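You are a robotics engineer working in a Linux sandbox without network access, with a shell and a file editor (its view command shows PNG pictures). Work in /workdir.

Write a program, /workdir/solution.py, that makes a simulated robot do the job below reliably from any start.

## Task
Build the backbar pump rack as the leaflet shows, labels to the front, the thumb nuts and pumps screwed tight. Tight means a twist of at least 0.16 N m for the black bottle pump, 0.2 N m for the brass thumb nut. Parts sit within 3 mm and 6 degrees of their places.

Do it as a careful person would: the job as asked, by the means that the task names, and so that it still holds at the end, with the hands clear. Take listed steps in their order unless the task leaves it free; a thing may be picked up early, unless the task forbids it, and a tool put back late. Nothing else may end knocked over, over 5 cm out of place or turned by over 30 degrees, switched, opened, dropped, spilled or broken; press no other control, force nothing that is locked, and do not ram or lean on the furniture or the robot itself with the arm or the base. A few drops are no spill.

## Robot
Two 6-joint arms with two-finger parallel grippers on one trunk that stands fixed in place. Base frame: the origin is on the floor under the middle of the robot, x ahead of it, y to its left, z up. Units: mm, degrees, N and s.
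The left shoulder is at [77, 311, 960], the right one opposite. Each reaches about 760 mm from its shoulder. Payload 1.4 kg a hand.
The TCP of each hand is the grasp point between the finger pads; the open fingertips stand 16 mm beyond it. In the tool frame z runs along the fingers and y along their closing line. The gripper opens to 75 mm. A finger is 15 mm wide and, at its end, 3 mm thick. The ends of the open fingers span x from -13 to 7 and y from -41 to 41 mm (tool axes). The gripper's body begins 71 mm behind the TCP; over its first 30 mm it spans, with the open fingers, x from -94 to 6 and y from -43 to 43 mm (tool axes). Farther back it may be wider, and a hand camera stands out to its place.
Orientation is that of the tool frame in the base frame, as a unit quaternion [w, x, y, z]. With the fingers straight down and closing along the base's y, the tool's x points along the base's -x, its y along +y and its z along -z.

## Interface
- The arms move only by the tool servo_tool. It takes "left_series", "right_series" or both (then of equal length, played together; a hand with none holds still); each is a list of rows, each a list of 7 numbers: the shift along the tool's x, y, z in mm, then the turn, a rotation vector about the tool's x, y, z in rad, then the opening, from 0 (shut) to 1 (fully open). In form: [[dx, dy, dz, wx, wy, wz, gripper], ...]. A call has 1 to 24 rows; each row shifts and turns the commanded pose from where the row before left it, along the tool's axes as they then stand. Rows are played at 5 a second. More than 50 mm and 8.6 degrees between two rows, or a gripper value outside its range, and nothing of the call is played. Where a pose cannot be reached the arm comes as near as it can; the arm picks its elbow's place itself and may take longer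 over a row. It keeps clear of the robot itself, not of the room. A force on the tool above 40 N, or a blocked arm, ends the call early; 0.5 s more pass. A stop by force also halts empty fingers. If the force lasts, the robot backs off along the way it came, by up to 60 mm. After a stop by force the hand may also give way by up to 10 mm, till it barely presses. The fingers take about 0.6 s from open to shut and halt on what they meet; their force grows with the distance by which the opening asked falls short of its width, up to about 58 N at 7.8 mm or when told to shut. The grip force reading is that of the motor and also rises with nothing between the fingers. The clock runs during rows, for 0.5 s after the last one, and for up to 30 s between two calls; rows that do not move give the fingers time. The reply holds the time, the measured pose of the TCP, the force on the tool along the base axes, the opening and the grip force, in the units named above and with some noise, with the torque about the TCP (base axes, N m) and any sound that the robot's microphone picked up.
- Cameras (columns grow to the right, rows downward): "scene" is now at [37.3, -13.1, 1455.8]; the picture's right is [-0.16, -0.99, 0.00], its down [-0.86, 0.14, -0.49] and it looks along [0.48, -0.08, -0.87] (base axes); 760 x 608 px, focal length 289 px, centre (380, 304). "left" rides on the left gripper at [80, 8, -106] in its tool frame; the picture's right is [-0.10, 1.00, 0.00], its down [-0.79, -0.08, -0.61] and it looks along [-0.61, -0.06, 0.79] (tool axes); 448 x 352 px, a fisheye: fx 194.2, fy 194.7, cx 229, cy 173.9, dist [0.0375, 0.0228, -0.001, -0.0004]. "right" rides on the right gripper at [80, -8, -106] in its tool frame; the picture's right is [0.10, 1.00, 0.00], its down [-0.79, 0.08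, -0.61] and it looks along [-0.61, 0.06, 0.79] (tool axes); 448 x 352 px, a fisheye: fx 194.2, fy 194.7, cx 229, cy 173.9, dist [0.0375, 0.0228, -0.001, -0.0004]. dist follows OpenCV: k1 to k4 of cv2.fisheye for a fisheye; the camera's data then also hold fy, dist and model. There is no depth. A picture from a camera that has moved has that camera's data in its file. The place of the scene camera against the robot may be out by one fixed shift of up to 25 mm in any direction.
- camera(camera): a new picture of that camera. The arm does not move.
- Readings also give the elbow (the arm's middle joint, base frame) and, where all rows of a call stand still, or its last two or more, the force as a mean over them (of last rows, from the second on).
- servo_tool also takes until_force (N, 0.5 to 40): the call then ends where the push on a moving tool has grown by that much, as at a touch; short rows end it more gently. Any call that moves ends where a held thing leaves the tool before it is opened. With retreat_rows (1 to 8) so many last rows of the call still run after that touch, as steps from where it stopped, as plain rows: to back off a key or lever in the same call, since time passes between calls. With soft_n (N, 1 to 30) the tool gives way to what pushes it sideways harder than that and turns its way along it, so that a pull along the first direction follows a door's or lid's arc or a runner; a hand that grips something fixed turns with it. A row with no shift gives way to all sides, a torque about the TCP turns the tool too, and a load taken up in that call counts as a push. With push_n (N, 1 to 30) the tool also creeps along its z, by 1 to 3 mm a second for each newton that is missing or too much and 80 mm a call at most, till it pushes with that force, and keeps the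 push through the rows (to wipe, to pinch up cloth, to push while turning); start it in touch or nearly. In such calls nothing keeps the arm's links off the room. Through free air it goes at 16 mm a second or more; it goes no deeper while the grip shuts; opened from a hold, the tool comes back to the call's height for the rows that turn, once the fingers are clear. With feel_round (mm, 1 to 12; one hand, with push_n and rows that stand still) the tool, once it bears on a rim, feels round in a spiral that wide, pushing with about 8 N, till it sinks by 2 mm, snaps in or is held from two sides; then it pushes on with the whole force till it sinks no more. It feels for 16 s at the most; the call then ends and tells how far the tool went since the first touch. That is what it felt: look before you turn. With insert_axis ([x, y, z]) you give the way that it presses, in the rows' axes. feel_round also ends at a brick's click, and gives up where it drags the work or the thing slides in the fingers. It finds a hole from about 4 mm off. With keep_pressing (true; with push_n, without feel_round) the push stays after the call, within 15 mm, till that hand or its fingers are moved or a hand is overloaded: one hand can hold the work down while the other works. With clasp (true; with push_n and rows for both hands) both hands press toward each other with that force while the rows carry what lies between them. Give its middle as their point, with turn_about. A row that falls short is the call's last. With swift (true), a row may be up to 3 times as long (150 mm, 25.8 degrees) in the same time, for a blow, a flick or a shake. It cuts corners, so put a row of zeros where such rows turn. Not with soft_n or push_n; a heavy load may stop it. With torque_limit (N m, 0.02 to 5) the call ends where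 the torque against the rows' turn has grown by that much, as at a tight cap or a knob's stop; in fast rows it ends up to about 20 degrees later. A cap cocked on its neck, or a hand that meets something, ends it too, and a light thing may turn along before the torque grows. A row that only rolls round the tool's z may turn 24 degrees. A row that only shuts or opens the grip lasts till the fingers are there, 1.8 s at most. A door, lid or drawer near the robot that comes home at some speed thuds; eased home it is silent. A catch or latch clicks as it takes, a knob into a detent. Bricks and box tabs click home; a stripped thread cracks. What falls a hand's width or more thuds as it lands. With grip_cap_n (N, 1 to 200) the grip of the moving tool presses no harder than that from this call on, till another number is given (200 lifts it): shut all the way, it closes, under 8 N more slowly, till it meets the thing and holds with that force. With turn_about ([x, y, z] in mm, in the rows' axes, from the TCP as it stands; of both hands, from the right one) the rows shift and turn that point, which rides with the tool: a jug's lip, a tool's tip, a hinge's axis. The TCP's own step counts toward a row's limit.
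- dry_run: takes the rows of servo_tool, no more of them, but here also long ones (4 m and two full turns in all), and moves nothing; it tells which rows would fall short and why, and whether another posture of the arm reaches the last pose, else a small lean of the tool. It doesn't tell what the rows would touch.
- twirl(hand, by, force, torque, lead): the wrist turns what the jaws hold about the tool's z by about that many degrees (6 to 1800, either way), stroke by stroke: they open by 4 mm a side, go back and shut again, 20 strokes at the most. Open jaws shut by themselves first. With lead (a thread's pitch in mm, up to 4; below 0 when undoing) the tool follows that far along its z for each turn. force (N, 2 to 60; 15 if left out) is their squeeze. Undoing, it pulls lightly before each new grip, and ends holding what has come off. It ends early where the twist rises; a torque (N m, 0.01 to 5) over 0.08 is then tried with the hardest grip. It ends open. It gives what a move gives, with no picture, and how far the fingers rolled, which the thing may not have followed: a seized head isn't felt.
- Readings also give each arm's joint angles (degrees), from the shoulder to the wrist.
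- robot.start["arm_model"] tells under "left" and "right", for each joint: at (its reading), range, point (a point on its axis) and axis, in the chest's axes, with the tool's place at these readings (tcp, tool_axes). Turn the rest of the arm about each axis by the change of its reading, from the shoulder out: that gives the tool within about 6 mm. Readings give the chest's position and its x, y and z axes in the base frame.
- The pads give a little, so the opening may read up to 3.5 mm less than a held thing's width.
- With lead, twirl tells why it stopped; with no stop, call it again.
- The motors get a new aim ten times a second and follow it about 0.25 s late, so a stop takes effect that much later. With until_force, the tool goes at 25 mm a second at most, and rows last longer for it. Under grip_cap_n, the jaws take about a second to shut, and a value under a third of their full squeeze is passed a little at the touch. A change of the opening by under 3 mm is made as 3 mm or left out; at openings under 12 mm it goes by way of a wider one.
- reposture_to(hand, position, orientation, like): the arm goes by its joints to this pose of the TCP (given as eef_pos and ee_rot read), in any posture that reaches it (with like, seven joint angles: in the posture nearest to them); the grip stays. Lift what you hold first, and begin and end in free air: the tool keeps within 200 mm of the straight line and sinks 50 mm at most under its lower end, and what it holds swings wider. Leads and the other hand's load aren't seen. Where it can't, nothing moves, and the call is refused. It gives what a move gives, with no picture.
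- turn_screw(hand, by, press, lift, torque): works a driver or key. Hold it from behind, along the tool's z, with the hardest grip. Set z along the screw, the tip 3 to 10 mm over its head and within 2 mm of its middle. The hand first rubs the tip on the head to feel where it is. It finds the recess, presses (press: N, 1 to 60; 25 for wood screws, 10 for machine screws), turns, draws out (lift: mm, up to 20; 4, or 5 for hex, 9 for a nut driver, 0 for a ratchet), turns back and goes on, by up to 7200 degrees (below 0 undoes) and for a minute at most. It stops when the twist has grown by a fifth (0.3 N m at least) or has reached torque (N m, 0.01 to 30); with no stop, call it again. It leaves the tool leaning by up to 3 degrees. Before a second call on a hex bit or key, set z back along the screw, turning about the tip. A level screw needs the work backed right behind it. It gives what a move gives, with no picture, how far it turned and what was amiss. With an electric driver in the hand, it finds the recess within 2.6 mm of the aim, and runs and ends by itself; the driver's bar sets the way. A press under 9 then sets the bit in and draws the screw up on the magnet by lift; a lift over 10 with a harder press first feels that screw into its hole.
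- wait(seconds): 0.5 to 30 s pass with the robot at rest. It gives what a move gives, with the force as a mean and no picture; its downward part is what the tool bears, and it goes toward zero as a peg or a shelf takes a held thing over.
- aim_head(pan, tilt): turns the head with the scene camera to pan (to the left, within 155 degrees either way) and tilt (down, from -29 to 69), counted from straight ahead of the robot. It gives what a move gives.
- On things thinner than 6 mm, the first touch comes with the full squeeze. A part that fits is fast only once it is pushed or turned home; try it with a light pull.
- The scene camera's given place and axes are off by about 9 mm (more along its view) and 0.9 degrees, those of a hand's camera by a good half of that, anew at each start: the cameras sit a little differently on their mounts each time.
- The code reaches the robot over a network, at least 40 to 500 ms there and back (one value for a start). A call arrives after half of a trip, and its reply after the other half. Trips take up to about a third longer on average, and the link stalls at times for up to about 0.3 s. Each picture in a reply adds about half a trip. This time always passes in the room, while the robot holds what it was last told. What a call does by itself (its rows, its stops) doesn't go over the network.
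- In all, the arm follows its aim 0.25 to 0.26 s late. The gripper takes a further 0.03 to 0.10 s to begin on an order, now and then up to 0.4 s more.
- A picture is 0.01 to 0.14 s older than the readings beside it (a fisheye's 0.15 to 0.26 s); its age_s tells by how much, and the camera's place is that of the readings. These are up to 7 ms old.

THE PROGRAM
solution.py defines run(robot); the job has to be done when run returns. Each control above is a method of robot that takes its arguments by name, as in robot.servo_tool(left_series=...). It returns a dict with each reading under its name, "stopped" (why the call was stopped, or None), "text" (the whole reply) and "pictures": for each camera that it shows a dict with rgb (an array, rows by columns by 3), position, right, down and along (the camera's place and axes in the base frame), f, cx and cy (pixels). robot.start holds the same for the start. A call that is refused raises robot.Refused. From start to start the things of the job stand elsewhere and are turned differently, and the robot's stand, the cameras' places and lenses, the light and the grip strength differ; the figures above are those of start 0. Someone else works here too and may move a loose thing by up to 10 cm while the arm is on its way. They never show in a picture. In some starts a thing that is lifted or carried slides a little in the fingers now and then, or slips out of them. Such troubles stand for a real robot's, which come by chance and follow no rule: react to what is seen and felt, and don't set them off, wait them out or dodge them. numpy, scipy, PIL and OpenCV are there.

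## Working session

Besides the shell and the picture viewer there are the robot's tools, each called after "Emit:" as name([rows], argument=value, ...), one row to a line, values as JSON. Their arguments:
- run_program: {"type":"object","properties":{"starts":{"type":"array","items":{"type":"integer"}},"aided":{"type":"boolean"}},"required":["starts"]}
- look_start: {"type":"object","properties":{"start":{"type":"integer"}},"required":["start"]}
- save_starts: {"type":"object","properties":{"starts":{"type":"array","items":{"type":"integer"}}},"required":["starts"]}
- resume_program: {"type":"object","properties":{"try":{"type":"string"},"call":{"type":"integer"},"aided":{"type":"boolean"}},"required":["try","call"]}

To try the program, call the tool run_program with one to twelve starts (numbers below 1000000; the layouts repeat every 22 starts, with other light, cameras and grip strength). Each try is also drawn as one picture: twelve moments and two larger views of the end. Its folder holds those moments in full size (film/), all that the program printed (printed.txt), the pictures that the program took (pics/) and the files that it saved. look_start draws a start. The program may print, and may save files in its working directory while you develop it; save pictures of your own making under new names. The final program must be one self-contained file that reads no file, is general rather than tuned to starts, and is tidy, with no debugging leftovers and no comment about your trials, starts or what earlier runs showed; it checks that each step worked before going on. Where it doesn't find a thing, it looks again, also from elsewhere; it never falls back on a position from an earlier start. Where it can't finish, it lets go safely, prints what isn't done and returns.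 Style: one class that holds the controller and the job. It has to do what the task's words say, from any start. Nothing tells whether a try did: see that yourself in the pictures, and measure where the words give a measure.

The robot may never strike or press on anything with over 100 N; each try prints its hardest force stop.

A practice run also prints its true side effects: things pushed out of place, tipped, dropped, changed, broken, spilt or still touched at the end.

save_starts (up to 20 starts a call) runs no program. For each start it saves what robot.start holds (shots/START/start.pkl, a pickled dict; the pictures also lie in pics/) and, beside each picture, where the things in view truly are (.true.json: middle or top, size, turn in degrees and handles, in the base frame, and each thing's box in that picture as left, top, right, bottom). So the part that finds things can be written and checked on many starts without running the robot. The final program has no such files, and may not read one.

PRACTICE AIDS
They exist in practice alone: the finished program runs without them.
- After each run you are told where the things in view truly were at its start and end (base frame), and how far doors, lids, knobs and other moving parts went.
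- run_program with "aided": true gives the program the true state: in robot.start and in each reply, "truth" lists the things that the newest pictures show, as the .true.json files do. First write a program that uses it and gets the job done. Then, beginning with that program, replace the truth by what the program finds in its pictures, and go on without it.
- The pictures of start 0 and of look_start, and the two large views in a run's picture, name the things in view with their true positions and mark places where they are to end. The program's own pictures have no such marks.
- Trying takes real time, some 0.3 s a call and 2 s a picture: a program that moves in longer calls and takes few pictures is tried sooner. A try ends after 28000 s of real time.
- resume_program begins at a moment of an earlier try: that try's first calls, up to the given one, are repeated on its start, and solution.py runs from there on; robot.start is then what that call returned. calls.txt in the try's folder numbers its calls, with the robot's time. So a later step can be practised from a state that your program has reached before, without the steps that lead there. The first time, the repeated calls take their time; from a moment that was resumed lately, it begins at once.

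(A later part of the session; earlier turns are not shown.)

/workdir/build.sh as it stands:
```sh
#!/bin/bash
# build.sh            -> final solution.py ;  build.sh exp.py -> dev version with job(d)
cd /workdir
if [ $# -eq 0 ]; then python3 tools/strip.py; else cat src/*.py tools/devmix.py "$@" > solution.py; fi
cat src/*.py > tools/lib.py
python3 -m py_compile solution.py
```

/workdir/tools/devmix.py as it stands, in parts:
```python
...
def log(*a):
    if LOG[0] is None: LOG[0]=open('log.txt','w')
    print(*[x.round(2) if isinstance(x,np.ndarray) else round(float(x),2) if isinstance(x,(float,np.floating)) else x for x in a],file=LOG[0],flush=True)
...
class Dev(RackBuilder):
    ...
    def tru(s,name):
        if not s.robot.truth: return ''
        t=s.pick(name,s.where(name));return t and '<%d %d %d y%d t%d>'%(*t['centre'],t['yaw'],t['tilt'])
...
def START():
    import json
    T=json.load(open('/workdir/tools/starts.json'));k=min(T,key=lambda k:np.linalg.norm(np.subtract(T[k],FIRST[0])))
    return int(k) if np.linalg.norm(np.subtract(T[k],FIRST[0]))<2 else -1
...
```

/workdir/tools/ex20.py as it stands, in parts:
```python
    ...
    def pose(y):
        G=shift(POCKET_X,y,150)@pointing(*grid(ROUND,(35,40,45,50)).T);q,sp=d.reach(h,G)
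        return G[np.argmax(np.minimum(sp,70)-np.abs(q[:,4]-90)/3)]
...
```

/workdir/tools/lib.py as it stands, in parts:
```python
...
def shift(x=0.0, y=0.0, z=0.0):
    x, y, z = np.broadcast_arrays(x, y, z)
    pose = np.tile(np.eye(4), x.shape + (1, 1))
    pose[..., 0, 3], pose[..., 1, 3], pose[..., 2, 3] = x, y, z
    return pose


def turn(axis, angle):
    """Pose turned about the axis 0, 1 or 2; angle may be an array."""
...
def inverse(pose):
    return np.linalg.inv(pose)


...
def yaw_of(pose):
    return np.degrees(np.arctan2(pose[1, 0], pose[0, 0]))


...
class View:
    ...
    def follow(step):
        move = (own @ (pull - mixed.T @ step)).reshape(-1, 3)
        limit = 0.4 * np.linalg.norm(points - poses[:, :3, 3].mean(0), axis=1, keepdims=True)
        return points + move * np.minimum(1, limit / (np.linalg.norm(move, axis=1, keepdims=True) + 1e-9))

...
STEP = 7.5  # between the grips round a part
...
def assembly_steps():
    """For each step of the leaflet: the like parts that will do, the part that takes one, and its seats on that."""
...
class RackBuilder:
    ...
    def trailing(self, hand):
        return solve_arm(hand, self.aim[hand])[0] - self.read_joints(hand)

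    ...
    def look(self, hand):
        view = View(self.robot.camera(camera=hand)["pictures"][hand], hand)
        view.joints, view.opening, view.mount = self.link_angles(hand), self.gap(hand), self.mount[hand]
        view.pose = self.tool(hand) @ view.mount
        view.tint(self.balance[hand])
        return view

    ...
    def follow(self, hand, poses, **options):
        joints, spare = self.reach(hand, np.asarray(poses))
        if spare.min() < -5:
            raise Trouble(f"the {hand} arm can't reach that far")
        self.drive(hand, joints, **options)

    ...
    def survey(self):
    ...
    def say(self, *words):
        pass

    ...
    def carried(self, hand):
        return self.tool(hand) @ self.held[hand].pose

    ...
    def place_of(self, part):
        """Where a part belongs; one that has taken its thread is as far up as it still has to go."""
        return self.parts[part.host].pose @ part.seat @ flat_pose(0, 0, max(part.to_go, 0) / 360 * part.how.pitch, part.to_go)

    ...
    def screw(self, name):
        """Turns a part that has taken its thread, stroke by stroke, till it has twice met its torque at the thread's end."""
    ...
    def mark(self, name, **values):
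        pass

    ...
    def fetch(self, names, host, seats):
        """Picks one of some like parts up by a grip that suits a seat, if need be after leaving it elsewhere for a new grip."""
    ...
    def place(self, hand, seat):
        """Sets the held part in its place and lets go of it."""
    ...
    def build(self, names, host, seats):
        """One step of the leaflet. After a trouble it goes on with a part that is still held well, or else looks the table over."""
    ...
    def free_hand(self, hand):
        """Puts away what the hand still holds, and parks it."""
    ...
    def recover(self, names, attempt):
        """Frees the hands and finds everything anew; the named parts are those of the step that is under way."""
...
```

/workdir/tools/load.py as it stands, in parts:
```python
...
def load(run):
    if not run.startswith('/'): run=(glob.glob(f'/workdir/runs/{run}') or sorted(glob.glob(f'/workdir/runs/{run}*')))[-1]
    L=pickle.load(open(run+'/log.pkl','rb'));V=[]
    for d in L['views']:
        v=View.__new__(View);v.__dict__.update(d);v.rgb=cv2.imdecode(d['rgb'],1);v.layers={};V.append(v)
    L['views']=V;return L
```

```bash
cd /workdir && cat > tools/ex41.py <<'EOF'
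CAP=1400
class Capped(BaseException): pass
_play=Dev.play
def play(d,*a,**k):
    if d.robot.t>CAP: raise Capped()
    return _play(d,*a,**k)
Dev.play=play
def go(d,hand,yaws,zs,tag):
    """yaws are relative to the place"""
    held=d.held[hand];start=d.st
    front=start@turn(2,-yaw_of(inverse(d.place_of(held))@start))
    d.follow(hand,shift(z=np.array(zs,float))@front@turn(2,np.array(yaws,float))@inverse(held.pose),free=False)
    d.say('stage',tag,yaw_of(inverse(d.place_of(held))@d.carried(hand)),(d.carried(hand)-d.place_of(held))[:3,3]-held.how.depth*Z,d.trailing(hand))
def peek(d,hand,tag):
    d.look(hand);d.say('peek',tag,d.tru(d.held[hand].name),d.tru(d.held[hand].host))
def ramp_(a,b): return np.linspace(a,b,int(abs(a-b)/5)+2)[1:]
def take_thread(d,hand):
    d.st=d.carried(hand);mode,pre=d.mode
    if mode=='fix':
        go(d,hand,[5,2,-1,2,5,2,-1,2],-np.linspace(2,6,8),'rock');d.st=d.carried(hand);peek(d,hand,'rocked')
        go(d,hand,ramp_(2,-45),-2,'twist')
    if mode=='plain':
        go(d,hand,[pre+1,pre,pre+1,pre],[-2,-4,-5,-6],'press');d.st=d.carried(hand);peek(d,hand,'pressed')
        go(d,hand,ramp_(pre,-45),-2,'twist')
    if mode=='back':
        go(d,hand,[pre+1,pre+2,pre+3,pre+4],[-2,-4,-5,-6],'press');d.st=d.carried(hand);peek(d,hand,'pressed')
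        go(d,hand,ramp_(pre+4,0),-2,'back');peek(d,hand,'back');go(d,hand,ramp_(0,-45),-2,'twist')
    if mode=='reset':
        go(d,hand,ramp_(pre,-45),-3,'twist');go(d,hand,ramp_(-45,0),-1,'back');go(d,hand,[0,0,0],[2,5,7],'lift');peek(d,hand,'lifted')
        go(d,hand,[0,1,2,1,0],[4,1,-2,-4,-6],'press');d.st=d.carried(hand);peek(d,hand,'pressed');go(d,hand,ramp_(0,-45),-2,'twist')
    peek(d,hand,'twisted')
    return True
Dev.take_thread=take_thread
_hover=Dev.hover
Dev.hover=lambda d,hand,pose,enough:_hover(d,hand,pose@turn(2,d.mode[1]),enough)
MODES={2:('plain',10),4:('plain',10),6:('plain',5),8:('plain',5),9:('plain',-5),11:('plain',-5),14:('back',-22),20:('back',-22),21:('back',-22),3:('plain',22),10:('reset',-20),13:('reset',-20)}
def job(d):
    try:
        d.mode=('fix',0);d.survey();d.mark('surveyed');S=assembly_steps();n=START()
        for k in (0,1,2,3,6,7,8):
            names,host,seats=S[k];log('=== STEP',k,names);d.mark(f'step {k}')
            if k<6: d.build(names,host,seats);continue
            d.mode=MODES[n] if k==7 else ('fix',2);log('MODE',d.mode);names=[x for x in names if x not in d.built]
            try:
                mode,d.mode=d.mode,('fix',0);hand=d.fetch(names,host,seats);d.mode=mode;d.place(hand,seats[0]);d.mode=('fix',0)
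                try: d.screw(d.built[-1])
                except Trouble as t: log('TROUBLE',t);d.free_hand('left');d.free_hand('right');d.look('left')
                name=d.built[-1];log('DONE',round(d.robot.t),name,mode,round(d.parts[name].to_go),d.tru(name),d.tru(host))
            except Trouble as t:
                log('FAILED',t);d.mode=('fix',0);d.recover([],0)
    except Capped: log('CAPPED')
EOF
./build.sh tools/ex41.py && python3 -c "
import json;print(sorted(map(int,json.load(open('/workdir/tools/starts.json')))))"
```

```text
[0, 1, 2, 3, 4, 5, 6, 7, 8, 9, 10, 11, 12, 13, 14, 15, 16, 17, 18, 19, 20, 21, 22, 23]
```

Emit:
run_program(starts=[2,3,4,6,8,9,10,11,13,14,20,21], aided=true)

```text
start 2: the program ran to its end; ended at 976 s after 470 calls; force stops 0; side effects: none; picture: runs/041_start2/film.png
truly, at the start (base frame, mm): purple backbar bottle middle [727.0, 324.0, 801.0], turned -167.0 degrees; purple name tag middle [386.0, 82.0, 763.0], turned -85.0 degrees; orange backbar bottle middle [469.0, 212.0, 801.0], turned 139.0 degrees; orange name tag middle [393.0, 10.0, 763.0], turned -85.0 degrees; green backbar bottle middle [586.0, 205.0, 801.0], turned 84.0 degrees; green name tag middle [380.0, 154.0, 763.0], turned -85.0 degrees; white keeper plate middle [503.0, -169.0, 756.0], turned -1.0 degrees; black drip pan middle [533.0, -271.0, 748.0], turned -165.0 degrees; steel drip grate middle [554.0, -381.0, 752.0], turned 171.0 degrees; black bottle pump middle [429.0, 298.0, 816.0], turned -90.0 degrees; black bottle pump middle [504.0, 298.0, 816.0], turned -90.0 degrees; black bottle pump middle [579.0, 298.0, 816.0], turned -90.0 degrees; brass thumb nut middle [341.0, -253.0, 746.0], turned -73.0 degrees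; brass thumb nut middle [356.0, -375.0, 746.0], turned -72.0 degrees; wooden tag holder middle [386.0, 82.0, 748.0], turned -85.0 degrees; wooden plate rest middle [503.0, -169.0, 747.0], turned -91.0 degrees
truly, at the end (base frame, mm): purple backbar bottle middle [567.0, 87.0, 809.0], turned -89.0 degrees; purple name tag middle [386.0, 82.0, 763.0], turned -85.0 degrees; orange backbar bottle middle [567.0, 15.0, 809.0], turned 91.0 degrees; orange name tag middle [393.0, 10.0, 763.0], turned -85.0 degrees; green backbar bottle middle [567.0, -57.0, 809.0], turned 92.0 degrees; green name tag middle [380.0, 154.0, 763.0], turned -85.0 degrees; white keeper plate middle [568.0, 16.0, 850.0], turned 90.0 degrees; black drip pan middle [533.0, -271.0, 748.0], turned -165.0 degrees; steel drip grate middle [554.0, -381.0, 752.0], turned 171.0 degrees; black bottle pump middle [561.0, -58.0, 831.0], turned -83.0 degrees; black bottle pump middle [561.0, 87.0, 831.0], turned -88.0 degrees; black bottle pump middle [561.0, 14.0, 830.0], turned -78.0 degrees; brass thumb nut middle [341.0, -253.0, 746.0], turned -73.0 degrees; brass thumb nut middle [356.0, -375.0, 746.0], turned -72.0 degrees; steel pump rack middle [524.0, 15.0, 801.0], turned -90.0 degrees; wooden tag holder middle [386.0, 82.0, 748.0], turned -85.0 degrees

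start 3: the program ran to its end; ended at 1402 s after 648 calls; force stops 0; side effects: rack pump is still touched; picture: runs/041_start3/film.png
truly, at the start (base frame, mm): purple backbar bottle middle [731.0, 281.0, 801.0], turned -17.0 degrees; purple name tag middle [378.0, 24.0, 763.0], turned -71.0 degrees; orange backbar bottle middle [348.0, 343.0, 801.0], turned -158.0 degrees; orange name tag middle [401.0, -44.0, 763.0], turned -71.0 degrees; green backbar bottle middle [653.0, 270.0, 801.0], turned -155.0 degrees; green name tag middle [355.0, 92.0, 763.0], turned -71.0 degrees; white keeper plate middle [502.0, -180.0, 756.0], turned -5.0 degrees; black drip pan middle [515.0, -383.0, 748.0], turned 177.0 degrees; steel drip grate middle [550.0, -306.0, 752.0], turned -2.0 degrees; black bottle pump middle [429.0, 298.0, 816.0], turned -90.0 degrees; black bottle pump middle [504.0, 298.0, 816.0], turned -90.0 degrees; black bottle pump middle [579.0, 298.0, 816.0], turned -90.0 degrees; brass thumb nut middle [349.0, -248.0, 746.0], turned 33.0 degrees; brass thumb nut middle [377.0, -360.0, 746.0], turned -100.0 degrees; wooden tag holder middle [378.0, 24.0, 748.0], turned -71.0 degrees; wooden plate rest middle [502.0, -180.0, 747.0], turned -95.0 degrees
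truly, at the end (base frame, mm): purple backbar bottle middle [567.0, 87.0, 809.0], turned -91.0 degrees; purple name tag middle [378.0, 24.0, 763.0], turned -71.0 degrees; orange backbar bottle middle [566.0, 14.0, 810.0], turned 90.0 degrees; orange name tag middle [401.0, -44.0, 763.0], turned -71.0 degrees; green backbar bottle middle [567.0, -57.0, 809.0], turned 91.0 degrees; green name tag middle [355.0, 92.0, 763.0], turned -71.0 degrees; white keeper plate middle [566.0, 14.0, 850.0], turned 90.0 degrees; black drip pan middle [515.0, -383.0, 748.0], turned 177.0 degrees; steel drip grate middle [550.0, -306.0, 752.0], turned -2.0 degrees; black bottle pump middle [561.0, -57.0, 831.0], turned -87.0 degrees; black bottle pump middle [562.0, 13.0, 861.0], turned -73.0 degrees; black bottle pump middle [579.0, 298.0, 816.0], turned -90.0 degrees; brass thumb nut middle [349.0, -248.0, 746.0], turned 33.0 degrees; brass thumb nut middle [377.0, -360.0, 746.0], turned -100.0 degrees; steel pump rack middle [524.0, 15.0, 801.0], turned -90.0 degrees; leaflet middle [771.0, -8.0, 873.0], turned -90.0 degrees

start 4: the program ran to its end; ended at 890 s after 463 calls; force stops 0; side effects: none; picture: runs/041_start4/film.png
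truly, at the start (base frame, mm): purple backbar bottle middle [459.0, 258.0, 801.0], turned 33.0 degrees; purple name tag middle [389.0, 25.0, 763.0], turned -78.0 degrees; orange backbar bottle middle [459.0, 436.0, 801.0], turned -47.0 degrees; orange name tag middle [404.0, -46.0, 763.0], turned -78.0 degrees; green backbar bottle middle [375.0, 207.0, 801.0], turned -12.0 degrees; green name tag middle [375.0, 95.0, 763.0], turned -78.0 degrees; white keeper plate middle [498.0, -133.0, 756.0], turned 0.0 degrees; black drip pan middle [527.0, -207.0, 748.0], turned 1.0 degrees; steel drip grate middle [545.0, -304.0, 752.0], turned -163.0 degrees; black bottle pump middle [429.0, 348.0, 816.0], turned -90.0 degrees; black bottle pump middle [504.0, 348.0, 816.0], turned -90.0 degrees; black bottle pump middle [579.0, 348.0, 816.0], turned -90.0 degrees; brass thumb nut middle [350.0, -249.0, 746.0], turned -39.0 degrees; brass thumb nut middle [372.0, -312.0, 746.0], turned -111.0 degrees; wooden tag holder middle [389.0, 25.0, 748.0], turned -78.0 degrees; wooden plate rest middle [498.0, -133.0, 747.0], turned -90.0 degrees
truly, at the end (base frame, mm): purple backbar bottle middle [567.0, 137.0, 809.0], turned 91.0 degrees; purple name tag middle [389.0, 25.0, 763.0], turned -78.0 degrees; orange backbar bottle middle [567.0, 65.0, 809.0], turned -89.0 degrees; orange name tag middle [404.0, -46.0, 763.0], turned -78.0 degrees; green backbar bottle middle [567.0, -7.0, 809.0], turned -89.0 degrees; green name tag middle [375.0, 95.0, 763.0], turned -78.0 degrees; white keeper plate middle [568.0, 66.0, 850.0], turned -90.0 degrees; black drip pan middle [527.0, -207.0, 748.0], turned 1.0 degrees; steel drip grate middle [545.0, -304.0, 752.0], turned -163.0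 degrees; black bottle pump middle [561.0, -8.0, 831.0], turned -85.0 degrees; black bottle pump middle [561.0, 64.0, 830.0], turned -78.0 degrees; black bottle pump middle [561.0, 137.0, 830.0], turned -87.0 degrees; brass thumb nut middle [350.0, -249.0, 746.0], turned -39.0 degrees; brass thumb nut middle [372.0, -312.0, 746.0], turned -111.0 degrees; steel pump rack middle [524.0, 65.0, 801.0], turned -90.0 degrees; wooden tag holder middle [389.0, 25.0, 748.0], turned -78.0 degrees

start 6: the program ran to its end; ended at 1035 s after 541 calls; force stops 0; side effects: none; picture: runs/041_start6/film.png
truly, at the start (base frame, mm): purple backbar bottle middle [360.0, 403.0, 801.0], turned 101.0 degrees; purple name tag middle [402.0, 33.0, 763.0], turned -90.0 degrees; orange backbar bottle middle [566.0, 260.0, 801.0], turned -131.0 degrees; orange name tag middle [402.0, -39.0, 763.0], turned -90.0 degrees; green backbar bottle middle [529.0, 426.0, 801.0], turned 48.0 degrees; green name tag middle [401.0, 105.0, 763.0], turned -90.0 degrees; white keeper plate middle [495.0, -136.0, 756.0], turned 1.0 degrees; black drip pan middle [535.0, -227.0, 748.0], turned -2.0 degrees; steel drip grate middle [640.0, -299.0, 752.0], turned 179.0 degrees; black bottle pump middle [429.0, 348.0, 816.0], turned -90.0 degrees; black bottle pump middle [504.0, 348.0, 816.0], turned -90.0 degrees; black bottle pump middle [579.0, 348.0, 816.0], turned -90.0 degrees; brass thumb nut middle [371.0, -198.0, 746.0], turned -80.0 degrees; brass thumb nut middle [354.0, -301.0, 746.0], turned 132.0 degrees; wooden tag holder middle [402.0, 33.0, 748.0], turned -90.0 degrees; wooden plate rest middle [495.0, -136.0, 747.0], turned -89.0 degrees
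truly, at the end (base frame, mm): purple backbar bottle middle [567.0, 137.0, 809.0], turned 91.0 degrees; purple name tag middle [402.0, 33.0, 763.0], turned -90.0 degrees; orange backbar bottle middle [567.0, 65.0, 809.0], turned -88.0 degrees; orange name tag middle [402.0, -39.0, 763.0], turned -90.0 degrees; green backbar bottle middle [568.0, -7.0, 809.0], turned 91.0 degrees; green name tag middle [401.0, 105.0, 763.0], turned -90.0 degrees; white keeper plate middle [567.0, 65.0, 850.0], turned 91.0 degrees; black drip pan middle [535.0, -227.0, 748.0], turned -2.0 degrees; steel drip grate middle [640.0, -299.0, 752.0], turned 179.0 degrees; black bottle pump middle [562.0, -8.0, 831.0], turned -84.0 degrees; black bottle pump middle [561.0, 64.0, 831.0], turned -82.0 degrees; black bottle pump middle [561.0, 137.0, 831.0], turned -85.0 degrees; brass thumb nut middle [371.0, -198.0, 746.0], turned -80.0 degrees; brass thumb nut middle [354.0, -301.0, 746.0], turned 132.0 degrees; steel pump rack middle [524.0, 65.0, 801.0], turned -90.0 degrees; wooden tag holder middle [402.0, 33.0, 748.0], turned -90.0 degrees

start 8: the program ran to its end; ended at 1129 s after 493 calls; force stops 0; side effects: none; picture: runs/041_start8/film.png
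truly, at the start (base frame, mm): purple backbar bottle middle [562.0, 200.0, 801.0], turned -99.0 degrees; purple name tag middle [394.0, 52.0, 763.0], turned -100.0 degrees; orange backbar bottle middle [581.0, 376.0, 801.0], turned 179.0 degrees; orange name tag middle [382.0, -19.0, 763.0], turned -100.0 degrees; green backbar bottle middle [414.0, 219.0, 801.0], turned -129.0 degrees; green name tag middle [406.0, 123.0, 763.0], turned -100.0 degrees; white keeper plate middle [498.0, -166.0, 756.0], turned 5.0 degrees; black drip pan middle [580.0, -245.0, 748.0], turned 1.0 degrees; steel drip grate middle [518.0, -364.0, 752.0], turned -23.0 degrees; black bottle pump middle [429.0, 298.0, 816.0], turned -90.0 degrees; black bottle pump middle [504.0, 298.0, 816.0], turned -90.0 degrees; black bottle pump middle [579.0, 298.0, 816.0], turned -90.0 degrees; brass thumb nut middle [396.0, -233.0, 746.0], turned -88.0 degrees; brass thumb nut middle [367.0, -323.0, 746.0], turned -63.0 degrees; small yellow t-shirt middle [488.0, 608.0, 770.0], its own corners (two of the hem, then the upper outer ends) [[472.0, 643.0, 748.0], [470.0, 616.0, 741.0], [402.0, 551.0, 741.0], [588.0, 637.0, 741.0]], the middle of its top edge [513.0, 566.0, 741.0], 21% lying open
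truly, at the end (base frame, mm): purple backbar bottle middle [567.0, 87.0, 809.0], turned -89.0 degrees; purple name tag middle [394.0, 52.0, 763.0], turned -100.0 degrees; orange backbar bottle middle [567.0, 15.0, 809.0], turned 91.0 degrees; orange name tag middle [382.0, -19.0, 763.0], turned -100.0 degrees; green backbar bottle middle [567.0, -57.0, 809.0], turned -90.0 degrees; green name tag middle [406.0, 123.0, 763.0], turned -100.0 degrees; white keeper plate middle [567.0, 16.0, 850.0], turned 90.0 degrees; black drip pan middle [616.0, -289.0, 748.0], turned 2.0 degrees; steel drip grate middle [518.0, -364.0, 752.0], turned -23.0 degrees; black bottle pump middle [561.0, -57.0, 830.0], turned -89.0 degrees; black bottle pump middle [561.0, 87.0, 831.0], turned -88.0 degrees; black bottle pump middle [561.0, 14.0, 830.0], turned -83.0 degrees; brass thumb nut middle [396.0, -233.0, 746.0], turned -88.0 degrees; brass thumb nut middle [367.0, -323.0, 746.0], turned -63.0 degrees; steel pump rack middle [524.0, 15.0, 801.0], turned -90.0 degrees; wooden tag holder middle [394.0, 52.0, 748.0], turned -100.0 degrees

start 9: the program ran to its end; ended at 1068 s after 529 calls; force stops 0; side effects: none; picture: runs/041_start9/film.png
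truly, at the start (base frame, mm): purple backbar bottle middle [534.0, 273.0, 801.0], turned -83.0 degrees; purple name tag middle [357.0, -47.0, 763.0], turned -93.0 degrees; orange backbar bottle middle [432.0, 279.0, 801.0], turned -171.0 degrees; orange name tag middle [354.0, -119.0, 763.0], turned -93.0 degrees; green backbar bottle middle [493.0, 108.0, 801.0], turned 176.0 degrees; green name tag middle [361.0, 25.0, 763.0], turned -93.0 degrees; white keeper plate middle [509.0, -273.0, 756.0], turned -5.0 degrees; black drip pan middle [522.0, -373.0, 748.0], turned -3.0 degrees; steel drip grate middle [512.0, -469.0, 752.0], turned 163.0 degrees; black bottle pump middle [429.0, 198.0, 816.0], turned -90.0 degrees; black bottle pump middle [504.0, 198.0, 816.0], turned -90.0 degrees; black bottle pump middle [579.0, 198.0, 816.0], turned -90.0 degrees; brass thumb nut middle [368.0, -335.0, 746.0], turned -83.0 degrees; brass thumb nut middle [384.0, -389.0, 746.0], turned 107.0 degrees; wooden tag holder middle [357.0, -47.0, 748.0], turned -93.0 degrees; small yellow t-shirt middle [488.0, 508.0, 770.0], its own corners (two of the hem, then the upper outer ends) [[472.0, 543.0, 748.0], [470.0, 516.0, 741.0], [402.0, 451.0, 741.0], [588.0, 537.0, 741.0]], the middle of its top edge [513.0, 466.0, 741.0], 21% lying open
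truly, at the end (base frame, mm): purple backbar bottle middle [567.0, -13.0, 809.0], turned -89.0 degrees; purple name tag middle [357.0, -47.0, 763.0], turned -93.0 degrees; orange backbar bottle middle [567.0, -85.0, 809.0], turned 91.0 degrees; orange name tag middle [354.0, -119.0, 763.0], turned -93.0 degrees; green backbar bottle middle [567.0, -157.0, 809.0], turned 91.0 degrees; green name tag middle [361.0, 25.0, 763.0], turned -93.0 degrees; white keeper plate middle [566.0, -84.0, 850.0], turned 90.0 degrees; black drip pan middle [522.0, -373.0, 748.0], turned -3.0 degrees; steel drip grate middle [512.0, -469.0, 752.0], turned 163.0 degrees; black bottle pump middle [561.0, -157.0, 830.0], turned -87.0 degrees; black bottle pump middle [561.0, -85.0, 830.0], turned -93.0 degrees; black bottle pump middle [561.0, -13.0, 830.0], turned -88.0 degrees; brass thumb nut middle [368.0, -335.0, 746.0], turned -83.0 degrees; brass thumb nut middle [384.0, -389.0, 746.0], turned 107.0 degrees; steel pump rack middle [524.0, -85.0, 801.0], turned -90.0 degrees; wooden tag holder middle [357.0, -47.0, 748.0], turned -93.0 degrees

start 10: the program ran to its end; ended at 1295 s after 587 calls; force stops 0; side effects: none; picture: runs/041_start10/film.png
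truly, at the start (base frame, mm): purple backbar bottle middle [748.0, 210.0, 801.0], turned 41.0 degrees; purple name tag middle [369.0, 33.0, 763.0], turned -101.0 degrees; orange backbar bottle middle [353.0, 212.0, 801.0], turned -78.0 degrees; orange name tag middle [355.0, -38.0, 763.0], turned -101.0 degrees; green backbar bottle middle [519.0, 124.0, 801.0], turned -158.0 degrees; green name tag middle [382.0, 103.0, 763.0], turned -101.0 degrees; white keeper plate middle [470.0, -276.0, 756.0], turned 7.0 degrees; black drip pan middle [425.0, -484.0, 748.0], turned 179.0 degrees; steel drip grate middle [527.0, -393.0, 752.0], turned 177.0 degrees; black bottle pump middle [429.0, 198.0, 816.0], turned -90.0 degrees; black bottle pump middle [504.0, 198.0, 816.0], turned -90.0 degrees; black bottle pump middle [579.0, 198.0, 816.0], turned -90.0 degrees; brass thumb nut middle [349.0, -364.0, 746.0], turned -81.0 degrees; brass thumb nut middle [360.0, -422.0, 746.0], turned -78.0 degrees; small yellow t-shirt middle [488.0, 508.0, 770.0], its own corners (two of the hem, then the upper outer ends) [[472.0, 543.0, 748.0], [470.0, 516.0, 741.0], [402.0, 451.0, 741.0], [588.0, 537.0, 741.0]], the middle of its top edge [513.0, 466.0, 741.0], 21% lying open; wooden plate rest middle [470.0, -276.0, 747.0], turned -83.0 degrees
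truly, at the end (base frame, mm): purple backbar bottle middle [567.0, -13.0, 809.0], turned 91.0 degrees; purple name tag middle [369.0, 33.0, 763.0], turned -101.0 degrees; orange backbar bottle middle [567.0, -85.0, 809.0], turned -89.0 degrees; orange name tag middle [355.0, -38.0, 763.0], turned -101.0 degrees; green backbar bottle middle [567.0, -157.0, 809.0], turned 90.0 degrees; green name tag middle [382.0, 103.0, 763.0], turned -101.0 degrees; white keeper plate middle [567.0, -84.0, 850.0], turned 90.0 degrees; black drip pan middle [425.0, -484.0, 748.0], turned 179.0 degrees; steel drip grate middle [527.0, -393.0, 752.0], turned 177.0 degrees; black bottle pump middle [561.0, -157.0, 830.0], turned -88.0 degrees; black bottle pump middle [561.0, -85.0, 830.0], turned -86.0 degrees; black bottle pump middle [561.0, -14.0, 831.0], turned -85.0 degrees; brass thumb nut middle [349.0, -364.0, 746.0], turned -81.0 degrees; brass thumb nut middle [360.0, -422.0, 746.0], turned -78.0 degrees; steel pump rack middle [524.0, -85.0, 801.0], turned -90.0 degrees; wooden tag holder middle [369.0, 33.0, 748.0], turned -101.0 degrees

start 11: the program ran to its end; ended at 1127 s after 519 calls; force stops 0; side effects: none; picture: runs/041_start11/film.png
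truly, at the start (base frame, mm): purple backbar bottle middle [721.0, 352.0, 801.0], turned 5.0 degrees; purple name tag middle [379.0, 34.0, 763.0], turned -95.0 degrees; orange backbar bottle middle [373.0, 232.0, 801.0], turned 80.0 degrees; orange name tag middle [372.0, -37.0, 763.0], turned -95.0 degrees; green backbar bottle middle [549.0, 218.0, 801.0], turned -94.0 degrees; green name tag middle [385.0, 106.0, 763.0], turned -95.0 degrees; white keeper plate middle [502.0, -186.0, 756.0], turned 1.0 degrees; black drip pan middle [578.0, -277.0, 748.0], turned -7.0 degrees; steel drip grate middle [540.0, -364.0, 752.0], turned 6.0 degrees; black bottle pump middle [429.0, 298.0, 816.0], turned -90.0 degrees; black bottle pump middle [504.0, 298.0, 816.0], turned -90.0 degrees; black bottle pump middle [579.0, 298.0, 816.0], turned -90.0 degrees; brass thumb nut middle [382.0, -126.0, 746.0], turned 63.0 degrees; brass thumb nut middle [437.0, -270.0, 746.0], turned -118.0 degrees; wooden tag holder middle [379.0, 34.0, 748.0], turned -95.0 degrees; wooden plate rest middle [502.0, -186.0, 747.0], turned -89.0 degrees
truly, at the end (base frame, mm): purple backbar bottle middle [567.0, 87.0, 809.0], turned 91.0 degrees; purple name tag middle [379.0, 34.0, 763.0], turned -95.0 degrees; orange backbar bottle middle [567.0, 15.0, 809.0], turned 91.0 degrees; orange name tag middle [372.0, -37.0, 763.0], turned -95.0 degrees; green backbar bottle middle [568.0, -57.0, 809.0], turned -89.0 degrees; green name tag middle [385.0, 106.0, 763.0], turned -95.0 degrees; white keeper plate middle [568.0, 16.0, 850.0], turned 90.0 degrees; black drip pan middle [578.0, -277.0, 748.0], turned -7.0 degrees; steel drip grate middle [540.0, -364.0, 752.0], turned 6.0 degrees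; black bottle pump middle [562.0, -58.0, 831.0], turned -83.0 degrees; black bottle pump middle [561.0, 15.0, 830.0], turned -92.0 degrees; black bottle pump middle [561.0, 87.0, 831.0], turned -87.0 degrees; brass thumb nut middle [382.0, -126.0, 746.0], turned 63.0 degrees; brass thumb nut middle [437.0, -270.0, 746.0], turned -118.0 degrees; steel pump rack middle [524.0, 15.0, 801.0], turned -90.0 degrees; wooden tag holder middle [379.0, 34.0, 748.0], turned -95.0 degrees

start 13: the program ran to its end; ended at 960 s after 499 calls; force stops 0; side effects: none; picture: runs/041_start13/film.png
truly, at the start (base frame, mm): purple backbar bottle middle [581.0, 200.0, 801.0], turned -176.0 degrees; purple name tag middle [378.0, 48.0, 763.0], turned -81.0 degrees; orange backbar bottle middle [753.0, 249.0, 801.0], turned -90.0 degrees; orange name tag middle [389.0, -23.0, 763.0], turned -81.0 degrees; green backbar bottle middle [356.0, 267.0, 801.0], turned 14.0 degrees; green name tag middle [366.0, 119.0, 763.0], turned -81.0 degrees; white keeper plate middle [511.0, -185.0, 756.0], turned 2.0 degrees; black drip pan middle [549.0, -311.0, 748.0], turned -170.0 degrees; steel drip grate middle [559.0, -389.0, 752.0], turned -180.0 degrees; black bottle pump middle [429.0, 298.0, 816.0], turned -90.0 degrees; black bottle pump middle [504.0, 298.0, 816.0], turned -90.0 degrees; black bottle pump middle [579.0, 298.0, 816.0], turned -90.0 degrees; brass thumb nut middle [345.0, -233.0, 746.0], turned 2.0 degrees; brass thumb nut middle [399.0, -274.0, 746.0], turned -88.0 degrees; wooden tag holder middle [378.0, 48.0, 748.0], turned -81.0 degrees; steel pump rack middle [524.0, 15.0, 801.0], turned -90.0 degrees
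truly, at the end (base frame, mm): purple backbar bottle middle [567.0, 87.0, 809.0], turned 91.0 degrees; purple name tag middle [378.0, 48.0, 763.0], turned -81.0 degrees; orange backbar bottle middle [566.0, 15.0, 809.0], turned -90.0 degrees; orange name tag middle [389.0, -23.0, 763.0], turned -81.0 degrees; green backbar bottle middle [567.0, -57.0, 809.0], turned -89.0 degrees; green name tag middle [366.0, 119.0, 763.0], turned -81.0 degrees; white keeper plate middle [567.0, 16.0, 850.0], turned 90.0 degrees; black drip pan middle [549.0, -311.0, 748.0], turned -170.0 degrees; steel drip grate middle [559.0, -389.0, 752.0], turned -180.0 degrees; black bottle pump middle [561.0, -57.0, 830.0], turned -86.0 degrees; black bottle pump middle [561.0, 86.0, 831.0], turned -84.0 degrees; brass thumb nut middle [345.0, -233.0, 746.0], turned 2.0 degrees; brass thumb nut middle [399.0, -274.0, 746.0], turned -88.0 degrees; steel pump rack middle [524.0, 15.0, 801.0], turned -90.0 degrees; wooden tag holder middle [378.0, 48.0, 748.0], turned -81.0 degrees; leaflet middle [769.0, -35.0, 873.0], turned -90.0 degrees

start 14: the program ran to its end; ended at 967 s after 458 calls; force stops 0; side effects: none; picture: runs/041_start14/film.png
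truly, at the start (base frame, mm): purple backbar bottle middle [466.0, 207.0, 801.0], turned -9.0 degrees; purple name tag middle [364.0, 46.0, 763.0], turned -102.0 degrees; orange backbar bottle middle [715.0, 301.0, 801.0], turned 113.0 degrees; orange name tag middle [348.0, -25.0, 763.0], turned -102.0 degrees; green backbar bottle middle [380.0, 232.0, 801.0], turned 73.0 degrees; green name tag middle [379.0, 116.0, 763.0], turned -102.0 degrees; white keeper plate middle [454.0, -184.0, 756.0], turned 1.0 degrees; black drip pan middle [530.0, -260.0, 748.0], turned 1.0 degrees; steel drip grate middle [511.0, -330.0, 752.0], turned -1.0 degrees; black bottle pump middle [429.0, 298.0, 816.0], turned -90.0 degrees; black bottle pump middle [504.0, 298.0, 816.0], turned -90.0 degrees; black bottle pump middle [579.0, 298.0, 816.0], turned -90.0 degrees; brass thumb nut middle [393.0, -270.0, 746.0], turned 151.0 degrees; brass thumb nut middle [361.0, -322.0, 746.0], turned -102.0 degrees; wooden plate rest middle [454.0, -184.0, 747.0], turned -89.0 degrees; wooden tag holder middle [364.0, 46.0, 748.0], turned -102.0 degrees
truly, at the end (base frame, mm): purple backbar bottle middle [567.0, 87.0, 809.0], turned -89.0 degrees; purple name tag middle [364.0, 46.0, 763.0], turned -102.0 degrees; orange backbar bottle middle [567.0, 15.0, 809.0], turned 90.0 degrees; orange name tag middle [348.0, -25.0, 763.0], turned -102.0 degrees; green backbar bottle middle [567.0, -57.0, 809.0], turned 91.0 degrees; green name tag middle [379.0, 116.0, 763.0], turned -102.0 degrees; white keeper plate middle [567.0, 16.0, 850.0], turned 90.0 degrees; black drip pan middle [530.0, -260.0, 748.0], turned 1.0 degrees; steel drip grate middle [511.0, -330.0, 752.0], turned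 -1.0 degrees; black bottle pump middle [561.0, -58.0, 831.0], turned -85.0 degrees; black bottle pump middle [561.0, 86.0, 830.0], turned -86.0 degrees; brass thumb nut middle [393.0, -270.0, 746.0], turned 151.0 degrees; brass thumb nut middle [361.0, -322.0, 746.0], turned -102.0 degrees; steel pump rack middle [524.0, 15.0, 801.0], turned -90.0 degrees; wooden tag holder middle [364.0, 46.0, 748.0], turned -102.0 degrees; leaflet middle [768.0, -34.0, 873.0], turned -88.0 degrees

start 20: the program ran to its end; ended at 1130 s after 592 calls; force stops 0; side effects: none; picture: runs/041_start20/film.png
truly, at the start (base frame, mm): purple backbar bottle middle [474.0, 313.0, 801.0], turned 58.0 degrees; purple name tag middle [365.0, 104.0, 763.0], turned -93.0 degrees; orange backbar bottle middle [520.0, 482.0, 801.0], turned 161.0 degrees; orange name tag middle [361.0, 32.0, 763.0], turned -93.0 degrees; green backbar bottle middle [692.0, 420.0, 801.0], turned -9.0 degrees; green name tag middle [369.0, 176.0, 763.0], turned -93.0 degrees; white keeper plate middle [500.0, -72.0, 756.0], turned 3.0 degrees; black drip pan middle [644.0, -149.0, 748.0], turned -177.0 degrees; steel drip grate middle [633.0, -231.0, 752.0], turned 6.0 degrees; black bottle pump middle [429.0, 398.0, 816.0], turned -90.0 degrees; black bottle pump middle [504.0, 398.0, 816.0], turned -90.0 degrees; black bottle pump middle [579.0, 398.0, 816.0], turned -90.0 degrees; brass thumb nut middle [400.0, -149.0, 746.0], turned -141.0 degrees; brass thumb nut middle [446.0, -275.0, 746.0], turned 35.0 degrees; small yellow t-shirt middle [488.0, 708.0, 770.0], its own corners (two of the hem, then the upper outer ends) [[472.0, 743.0, 748.0], [470.0, 716.0, 741.0],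 [402.0, 651.0, 741.0], [588.0, 737.0, 741.0]], the middle of its top edge [513.0, 666.0, 741.0], 21% lying open
truly, at the end (base frame, mm): purple backbar bottle middle [567.0, 187.0, 809.0], turned 91.0 degrees; purple name tag middle [365.0, 104.0, 763.0], turned -93.0 degrees; orange backbar bottle middle [567.0, 115.0, 809.0], turned 91.0 degrees; orange name tag middle [361.0, 32.0, 763.0], turned -93.0 degrees; green backbar bottle middle [567.0, 43.0, 809.0], turned -89.0 degrees; green name tag middle [369.0, 176.0, 763.0], turned -93.0 degrees; white keeper plate middle [566.0, 116.0, 850.0], turned -90.0 degrees; black drip pan middle [644.0, -149.0, 748.0], turned -177.0 degrees; steel drip grate middle [633.0, -231.0, 752.0], turned 6.0 degrees; black bottle pump middle [561.0, 43.0, 830.0], turned -87.0 degrees; black bottle pump middle [561.0, 116.0, 831.0], turned -105.0 degrees; black bottle pump middle [561.0, 187.0, 831.0], turned -88.0 degrees; brass thumb nut middle [400.0, -149.0, 746.0], turned -141.0 degrees; brass thumb nut middle [446.0, -275.0, 746.0], turned 35.0 degrees; steel pump rack middle [524.0, 115.0, 801.0], turned -90.0 degrees; leaflet middle [763.0, 123.0, 873.0], turned -90.0 degrees

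start 21: the program ran to its end; ended at 1179 s after 566 calls; force stops 0; side effects: none; picture: runs/041_start21/film.png
truly, at the start (base frame, mm): purple backbar bottle middle [595.0, 276.0, 801.0], turned 6.0 degrees; purple name tag middle [412.0, 28.0, 763.0], turned -92.0 degrees; orange backbar bottle middle [516.0, 114.0, 801.0], turned -28.0 degrees; orange name tag middle [409.0, -44.0, 763.0], turned -92.0 degrees; green backbar bottle middle [596.0, 119.0, 801.0], turned 66.0 degrees; green name tag middle [415.0, 100.0, 763.0], turned -92.0 degrees; white keeper plate middle [459.0, -263.0, 756.0], turned 0.0 degrees; black drip pan middle [549.0, -378.0, 748.0], turned -3.0 degrees; steel drip grate middle [503.0, -485.0, 752.0], turned 159.0 degrees; black bottle pump middle [429.0, 198.0, 816.0], turned -90.0 degrees; black bottle pump middle [504.0, 198.0, 816.0], turned -90.0 degrees; black bottle pump middle [579.0, 198.0, 816.0], turned -90.0 degrees; brass thumb nut middle [409.0, -325.0, 746.0], turned 45.0 degrees; brass thumb nut middle [357.0, -434.0, 746.0], turned 60.0 degrees; small yellow t-shirt middle [488.0, 508.0, 770.0], its own corners (two of the hem, then the upper outer ends) [[472.0, 543.0, 748.0], [470.0, 516.0, 741.0], [402.0, 451.0, 741.0], [588.0, 537.0, 741.0]], the middle of its top edge [513.0, 466.0, 741.0], 21% lying open; wooden plate rest middle [459.0, -263.0, 747.0], turned -90.0 degrees
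truly, at the end (base frame, mm): purple backbar bottle middle [567.0, -13.0, 809.0], turned -89.0 degrees; purple name tag middle [412.0, 28.0, 763.0], turned -92.0 degrees; orange backbar bottle middle [567.0, -85.0, 809.0], turned -89.0 degrees; orange name tag middle [409.0, -44.0, 763.0], turned -92.0 degrees; green backbar bottle middle [567.0, -157.0, 809.0], turned 91.0 degrees; green name tag middle [415.0, 100.0, 763.0], turned -92.0 degrees; white keeper plate middle [568.0, -84.0, 850.0], turned 90.0 degrees; black drip pan middle [549.0, -378.0, 748.0], turned -3.0 degrees; steel drip grate middle [503.0, -485.0, 752.0], turned 159.0 degrees; black bottle pump middle [561.0, -157.0, 831.0], turned -83.0 degrees; black bottle pump middle [561.0, -84.0, 831.0], turned -96.0 degrees; black bottle pump middle [561.0, -14.0, 830.0], turned -85.0 degrees; brass thumb nut middle [409.0, -325.0, 746.0], turned 45.0 degrees; brass thumb nut middle [357.0, -434.0, 746.0], turned 60.0 degrees; steel pump rack middle [524.0, -85.0, 801.0], turned -90.0 degrees; wooden tag holder middle [412.0, 28.0, 748.0], turned -92.0 degrees
```

```bash
cd /workdir; ls; wc -l src/*; cat tools/ex41.py; grep -n "def " src/70_handling*
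```

```text
__pycache__
build.sh
mk.sh
old
pics
runs
shots
solution.py
src
start0
tools
v
   190 src/10_geometry.py
   160 src/20_camera.py
   264 src/30_shapes.py
   205 src/40_fitting.py
   142 src/42_fallen.py
   159 src/45_grips.py
   374 src/50_control.py
   127 src/60_survey.py
   469 src/70_handling.py
    99 src/72_relays.py
   118 src/75_recovery.py
   131 src/80_job.py
  2438 total
CAP=1400
class Capped(BaseException): pass
_play=Dev.play
def play(d,*a,**k):
    if d.robot.t>CAP: raise Capped()
    return _play(d,*a,**k)
Dev.play=play
def go(d,hand,yaws,zs,tag):
    """yaws are relative to the place"""
    held=d.held[hand];start=d.st
    front=start@turn(2,-yaw_of(inverse(d.place_of(held))@start))
    d.follow(hand,shift(z=np.array(zs,float))@front@turn(2,np.array(yaws,float))@inverse(held.pose),free=False)
    d.say('stage',tag,yaw_of(inverse(d.place_of(held))@d.carried(hand)),(d.carried(hand)-d.place_of(held))[:3,3]-held.how.depth*Z,d.trailing(hand))
def peek(d,hand,tag):
    d.look(hand);d.say('peek',tag,d.tru(d.held[hand].name),d.tru(d.held[hand].host))
def ramp_(a,b): return np.linspace(a,b,int(abs(a-b)/5)+2)[1:]
def take_thread(d,hand):
    d.st=d.carried(hand);mode,pre=d.mode
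    if mode=='fix':
        go(d,hand,[5,2,-1,2,5,2,-1,2],-np.linspace(2,6,8),'rock');d.st=d.carried(hand);peek(d,hand,'rocked')
        go(d,hand,ramp_(2,-45),-2,'twist')
    if mode=='plain':
        go(d,hand,[pre+1,pre,pre+1,pre],[-2,-4,-5,-6],'press');d.st=d.carried(hand);peek(d,hand,'pressed')
        go(d,hand,ramp_(pre,-45),-2,'twist')
    if mode=='back':
        go(d,hand,[pre+1,pre+2,pre+3,pre+4],[-2,-4,-5,-6],'press');d.st=d.carried(hand);peek(d,hand,'pressed')
        go(d,hand,ramp_(pre+4,0),-2,'back');peek(d,hand,'back');go(d,hand,ramp_(0,-45),-2,'twist')
    if mode=='reset':
        go(d,hand,ramp_(pre,-45),-3,'twist');go(d,hand,ramp_(-45,0),-1,'back');go(d,hand,[0,0,0],[2,5,7],'lift');peek(d,hand,'lifted')
        go(d,hand,[0,1,2,1,0],[4,1,-2,-4,-6],'press');d.st=d.carried(hand);peek(d,hand,'pressed');go(d,hand,ramp_(0,-45),-2,'twist')
    peek(d,hand,'twisted')
    return True
Dev.take_thread=take_thread
_hover=Dev.hover
Dev.hover=lambda d,hand,pose,enough:_hover(d,hand,pose@turn(2,d.mode[1]),enough)
MODES={2:('plain',10),4:('plain',10),6:('plain',5),8:('plain',5),9:('plain',-5),11:('plain',-5),14:('back',-22),20:('back',-22),21:('back',-22),3:('plain',22),10:('reset',-20),13:('reset',-20)}
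def job(d):
    try:
        d.mode=('fix',0);d.survey();d.mark('surveyed');S=assembly_steps();n=START()
        for k in (0,1,2,3,6,7,8):
            names,host,seats=S[k];log('=== STEP',k,names);d.mark(f'step {k}')
            if k<6: d.build(names,host,seats);continue
            d.mode=MODES[n] if k==7 else ('fix',2);log('MODE',d.mode);names=[x for x in names if x not in d.built]
            try:
                mode,d.mode=d.mode,('fix',0);hand=d.fetch(names,host,seats);d.mode=mode;d.place(hand,seats[0]);d.mode=('fix',0)
                try: d.screw(d.built[-1])
                except Trouble as t: log('TROUBLE',t);d.free_hand('left');d.free_hand('right');d.look('left')
                name=d.built[-1];log('DONE',round(d.robot.t),name,mode,round(d.parts[name].to_go),d.tru(name),d.tru(host))
            except Trouble as t:
                log('FAILED',t);d.mode=('fix',0);d.recover([],0)
    except Capped: log('CAPPED')
4:    def match(self, names, views, *spreads, carried=(), least=0.3):
25:    def confirm(self, name, views):
30:    def look_from(self, hand, pose):
34:    def carried(self, hand):
37:    def holds(self, hand):
40:    def has_slid(self, hand):
44:    def check_grip(self, hand, view):
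66:    def sight(self, hand, host):
84:    def viewpoints(self, hand, name, pose):
96:        def best(worth, allowed):
108:    def staleness(self, name, hand, grips):
113:    def ease(self, hand, poses, ends):
120:    def plan(self, parts, goals, how):
151:    def use(self, hand):
157:    def take(self, plan):
198:    def move_part(self, hand, pose, step=3, **options):
201:    def hover(self, hand, pose, enough):
207:    def enter(self, hand):
211:        def past_mouth():
240:    def wiggle(self, hand, pose):
248:    def take_thread(self, hand):
268:    def lower(self, hand, goal):
285:    def release(self, hand):
292:    def withdraw(self, hand):
295:    def place_of(self, part):
299:    def put(self, hand):
303:        def over(height):
319:    def seated(self, name, views):
328:    def lift_clear(self, hand, enough=9):
336:    def set_down(self, hand, pose):
355:    def free_opening(self, name):
359:    def sweep(self, name, place):
389:    def circle(self, hand, poses, index, wide, narrow=None):
400:    def twist(self, hand, poses, how):
415:    def screw(self, name):
422:        def ring():
465:    def mark(self, name, **values):
468:    def judge(self, hand):
```

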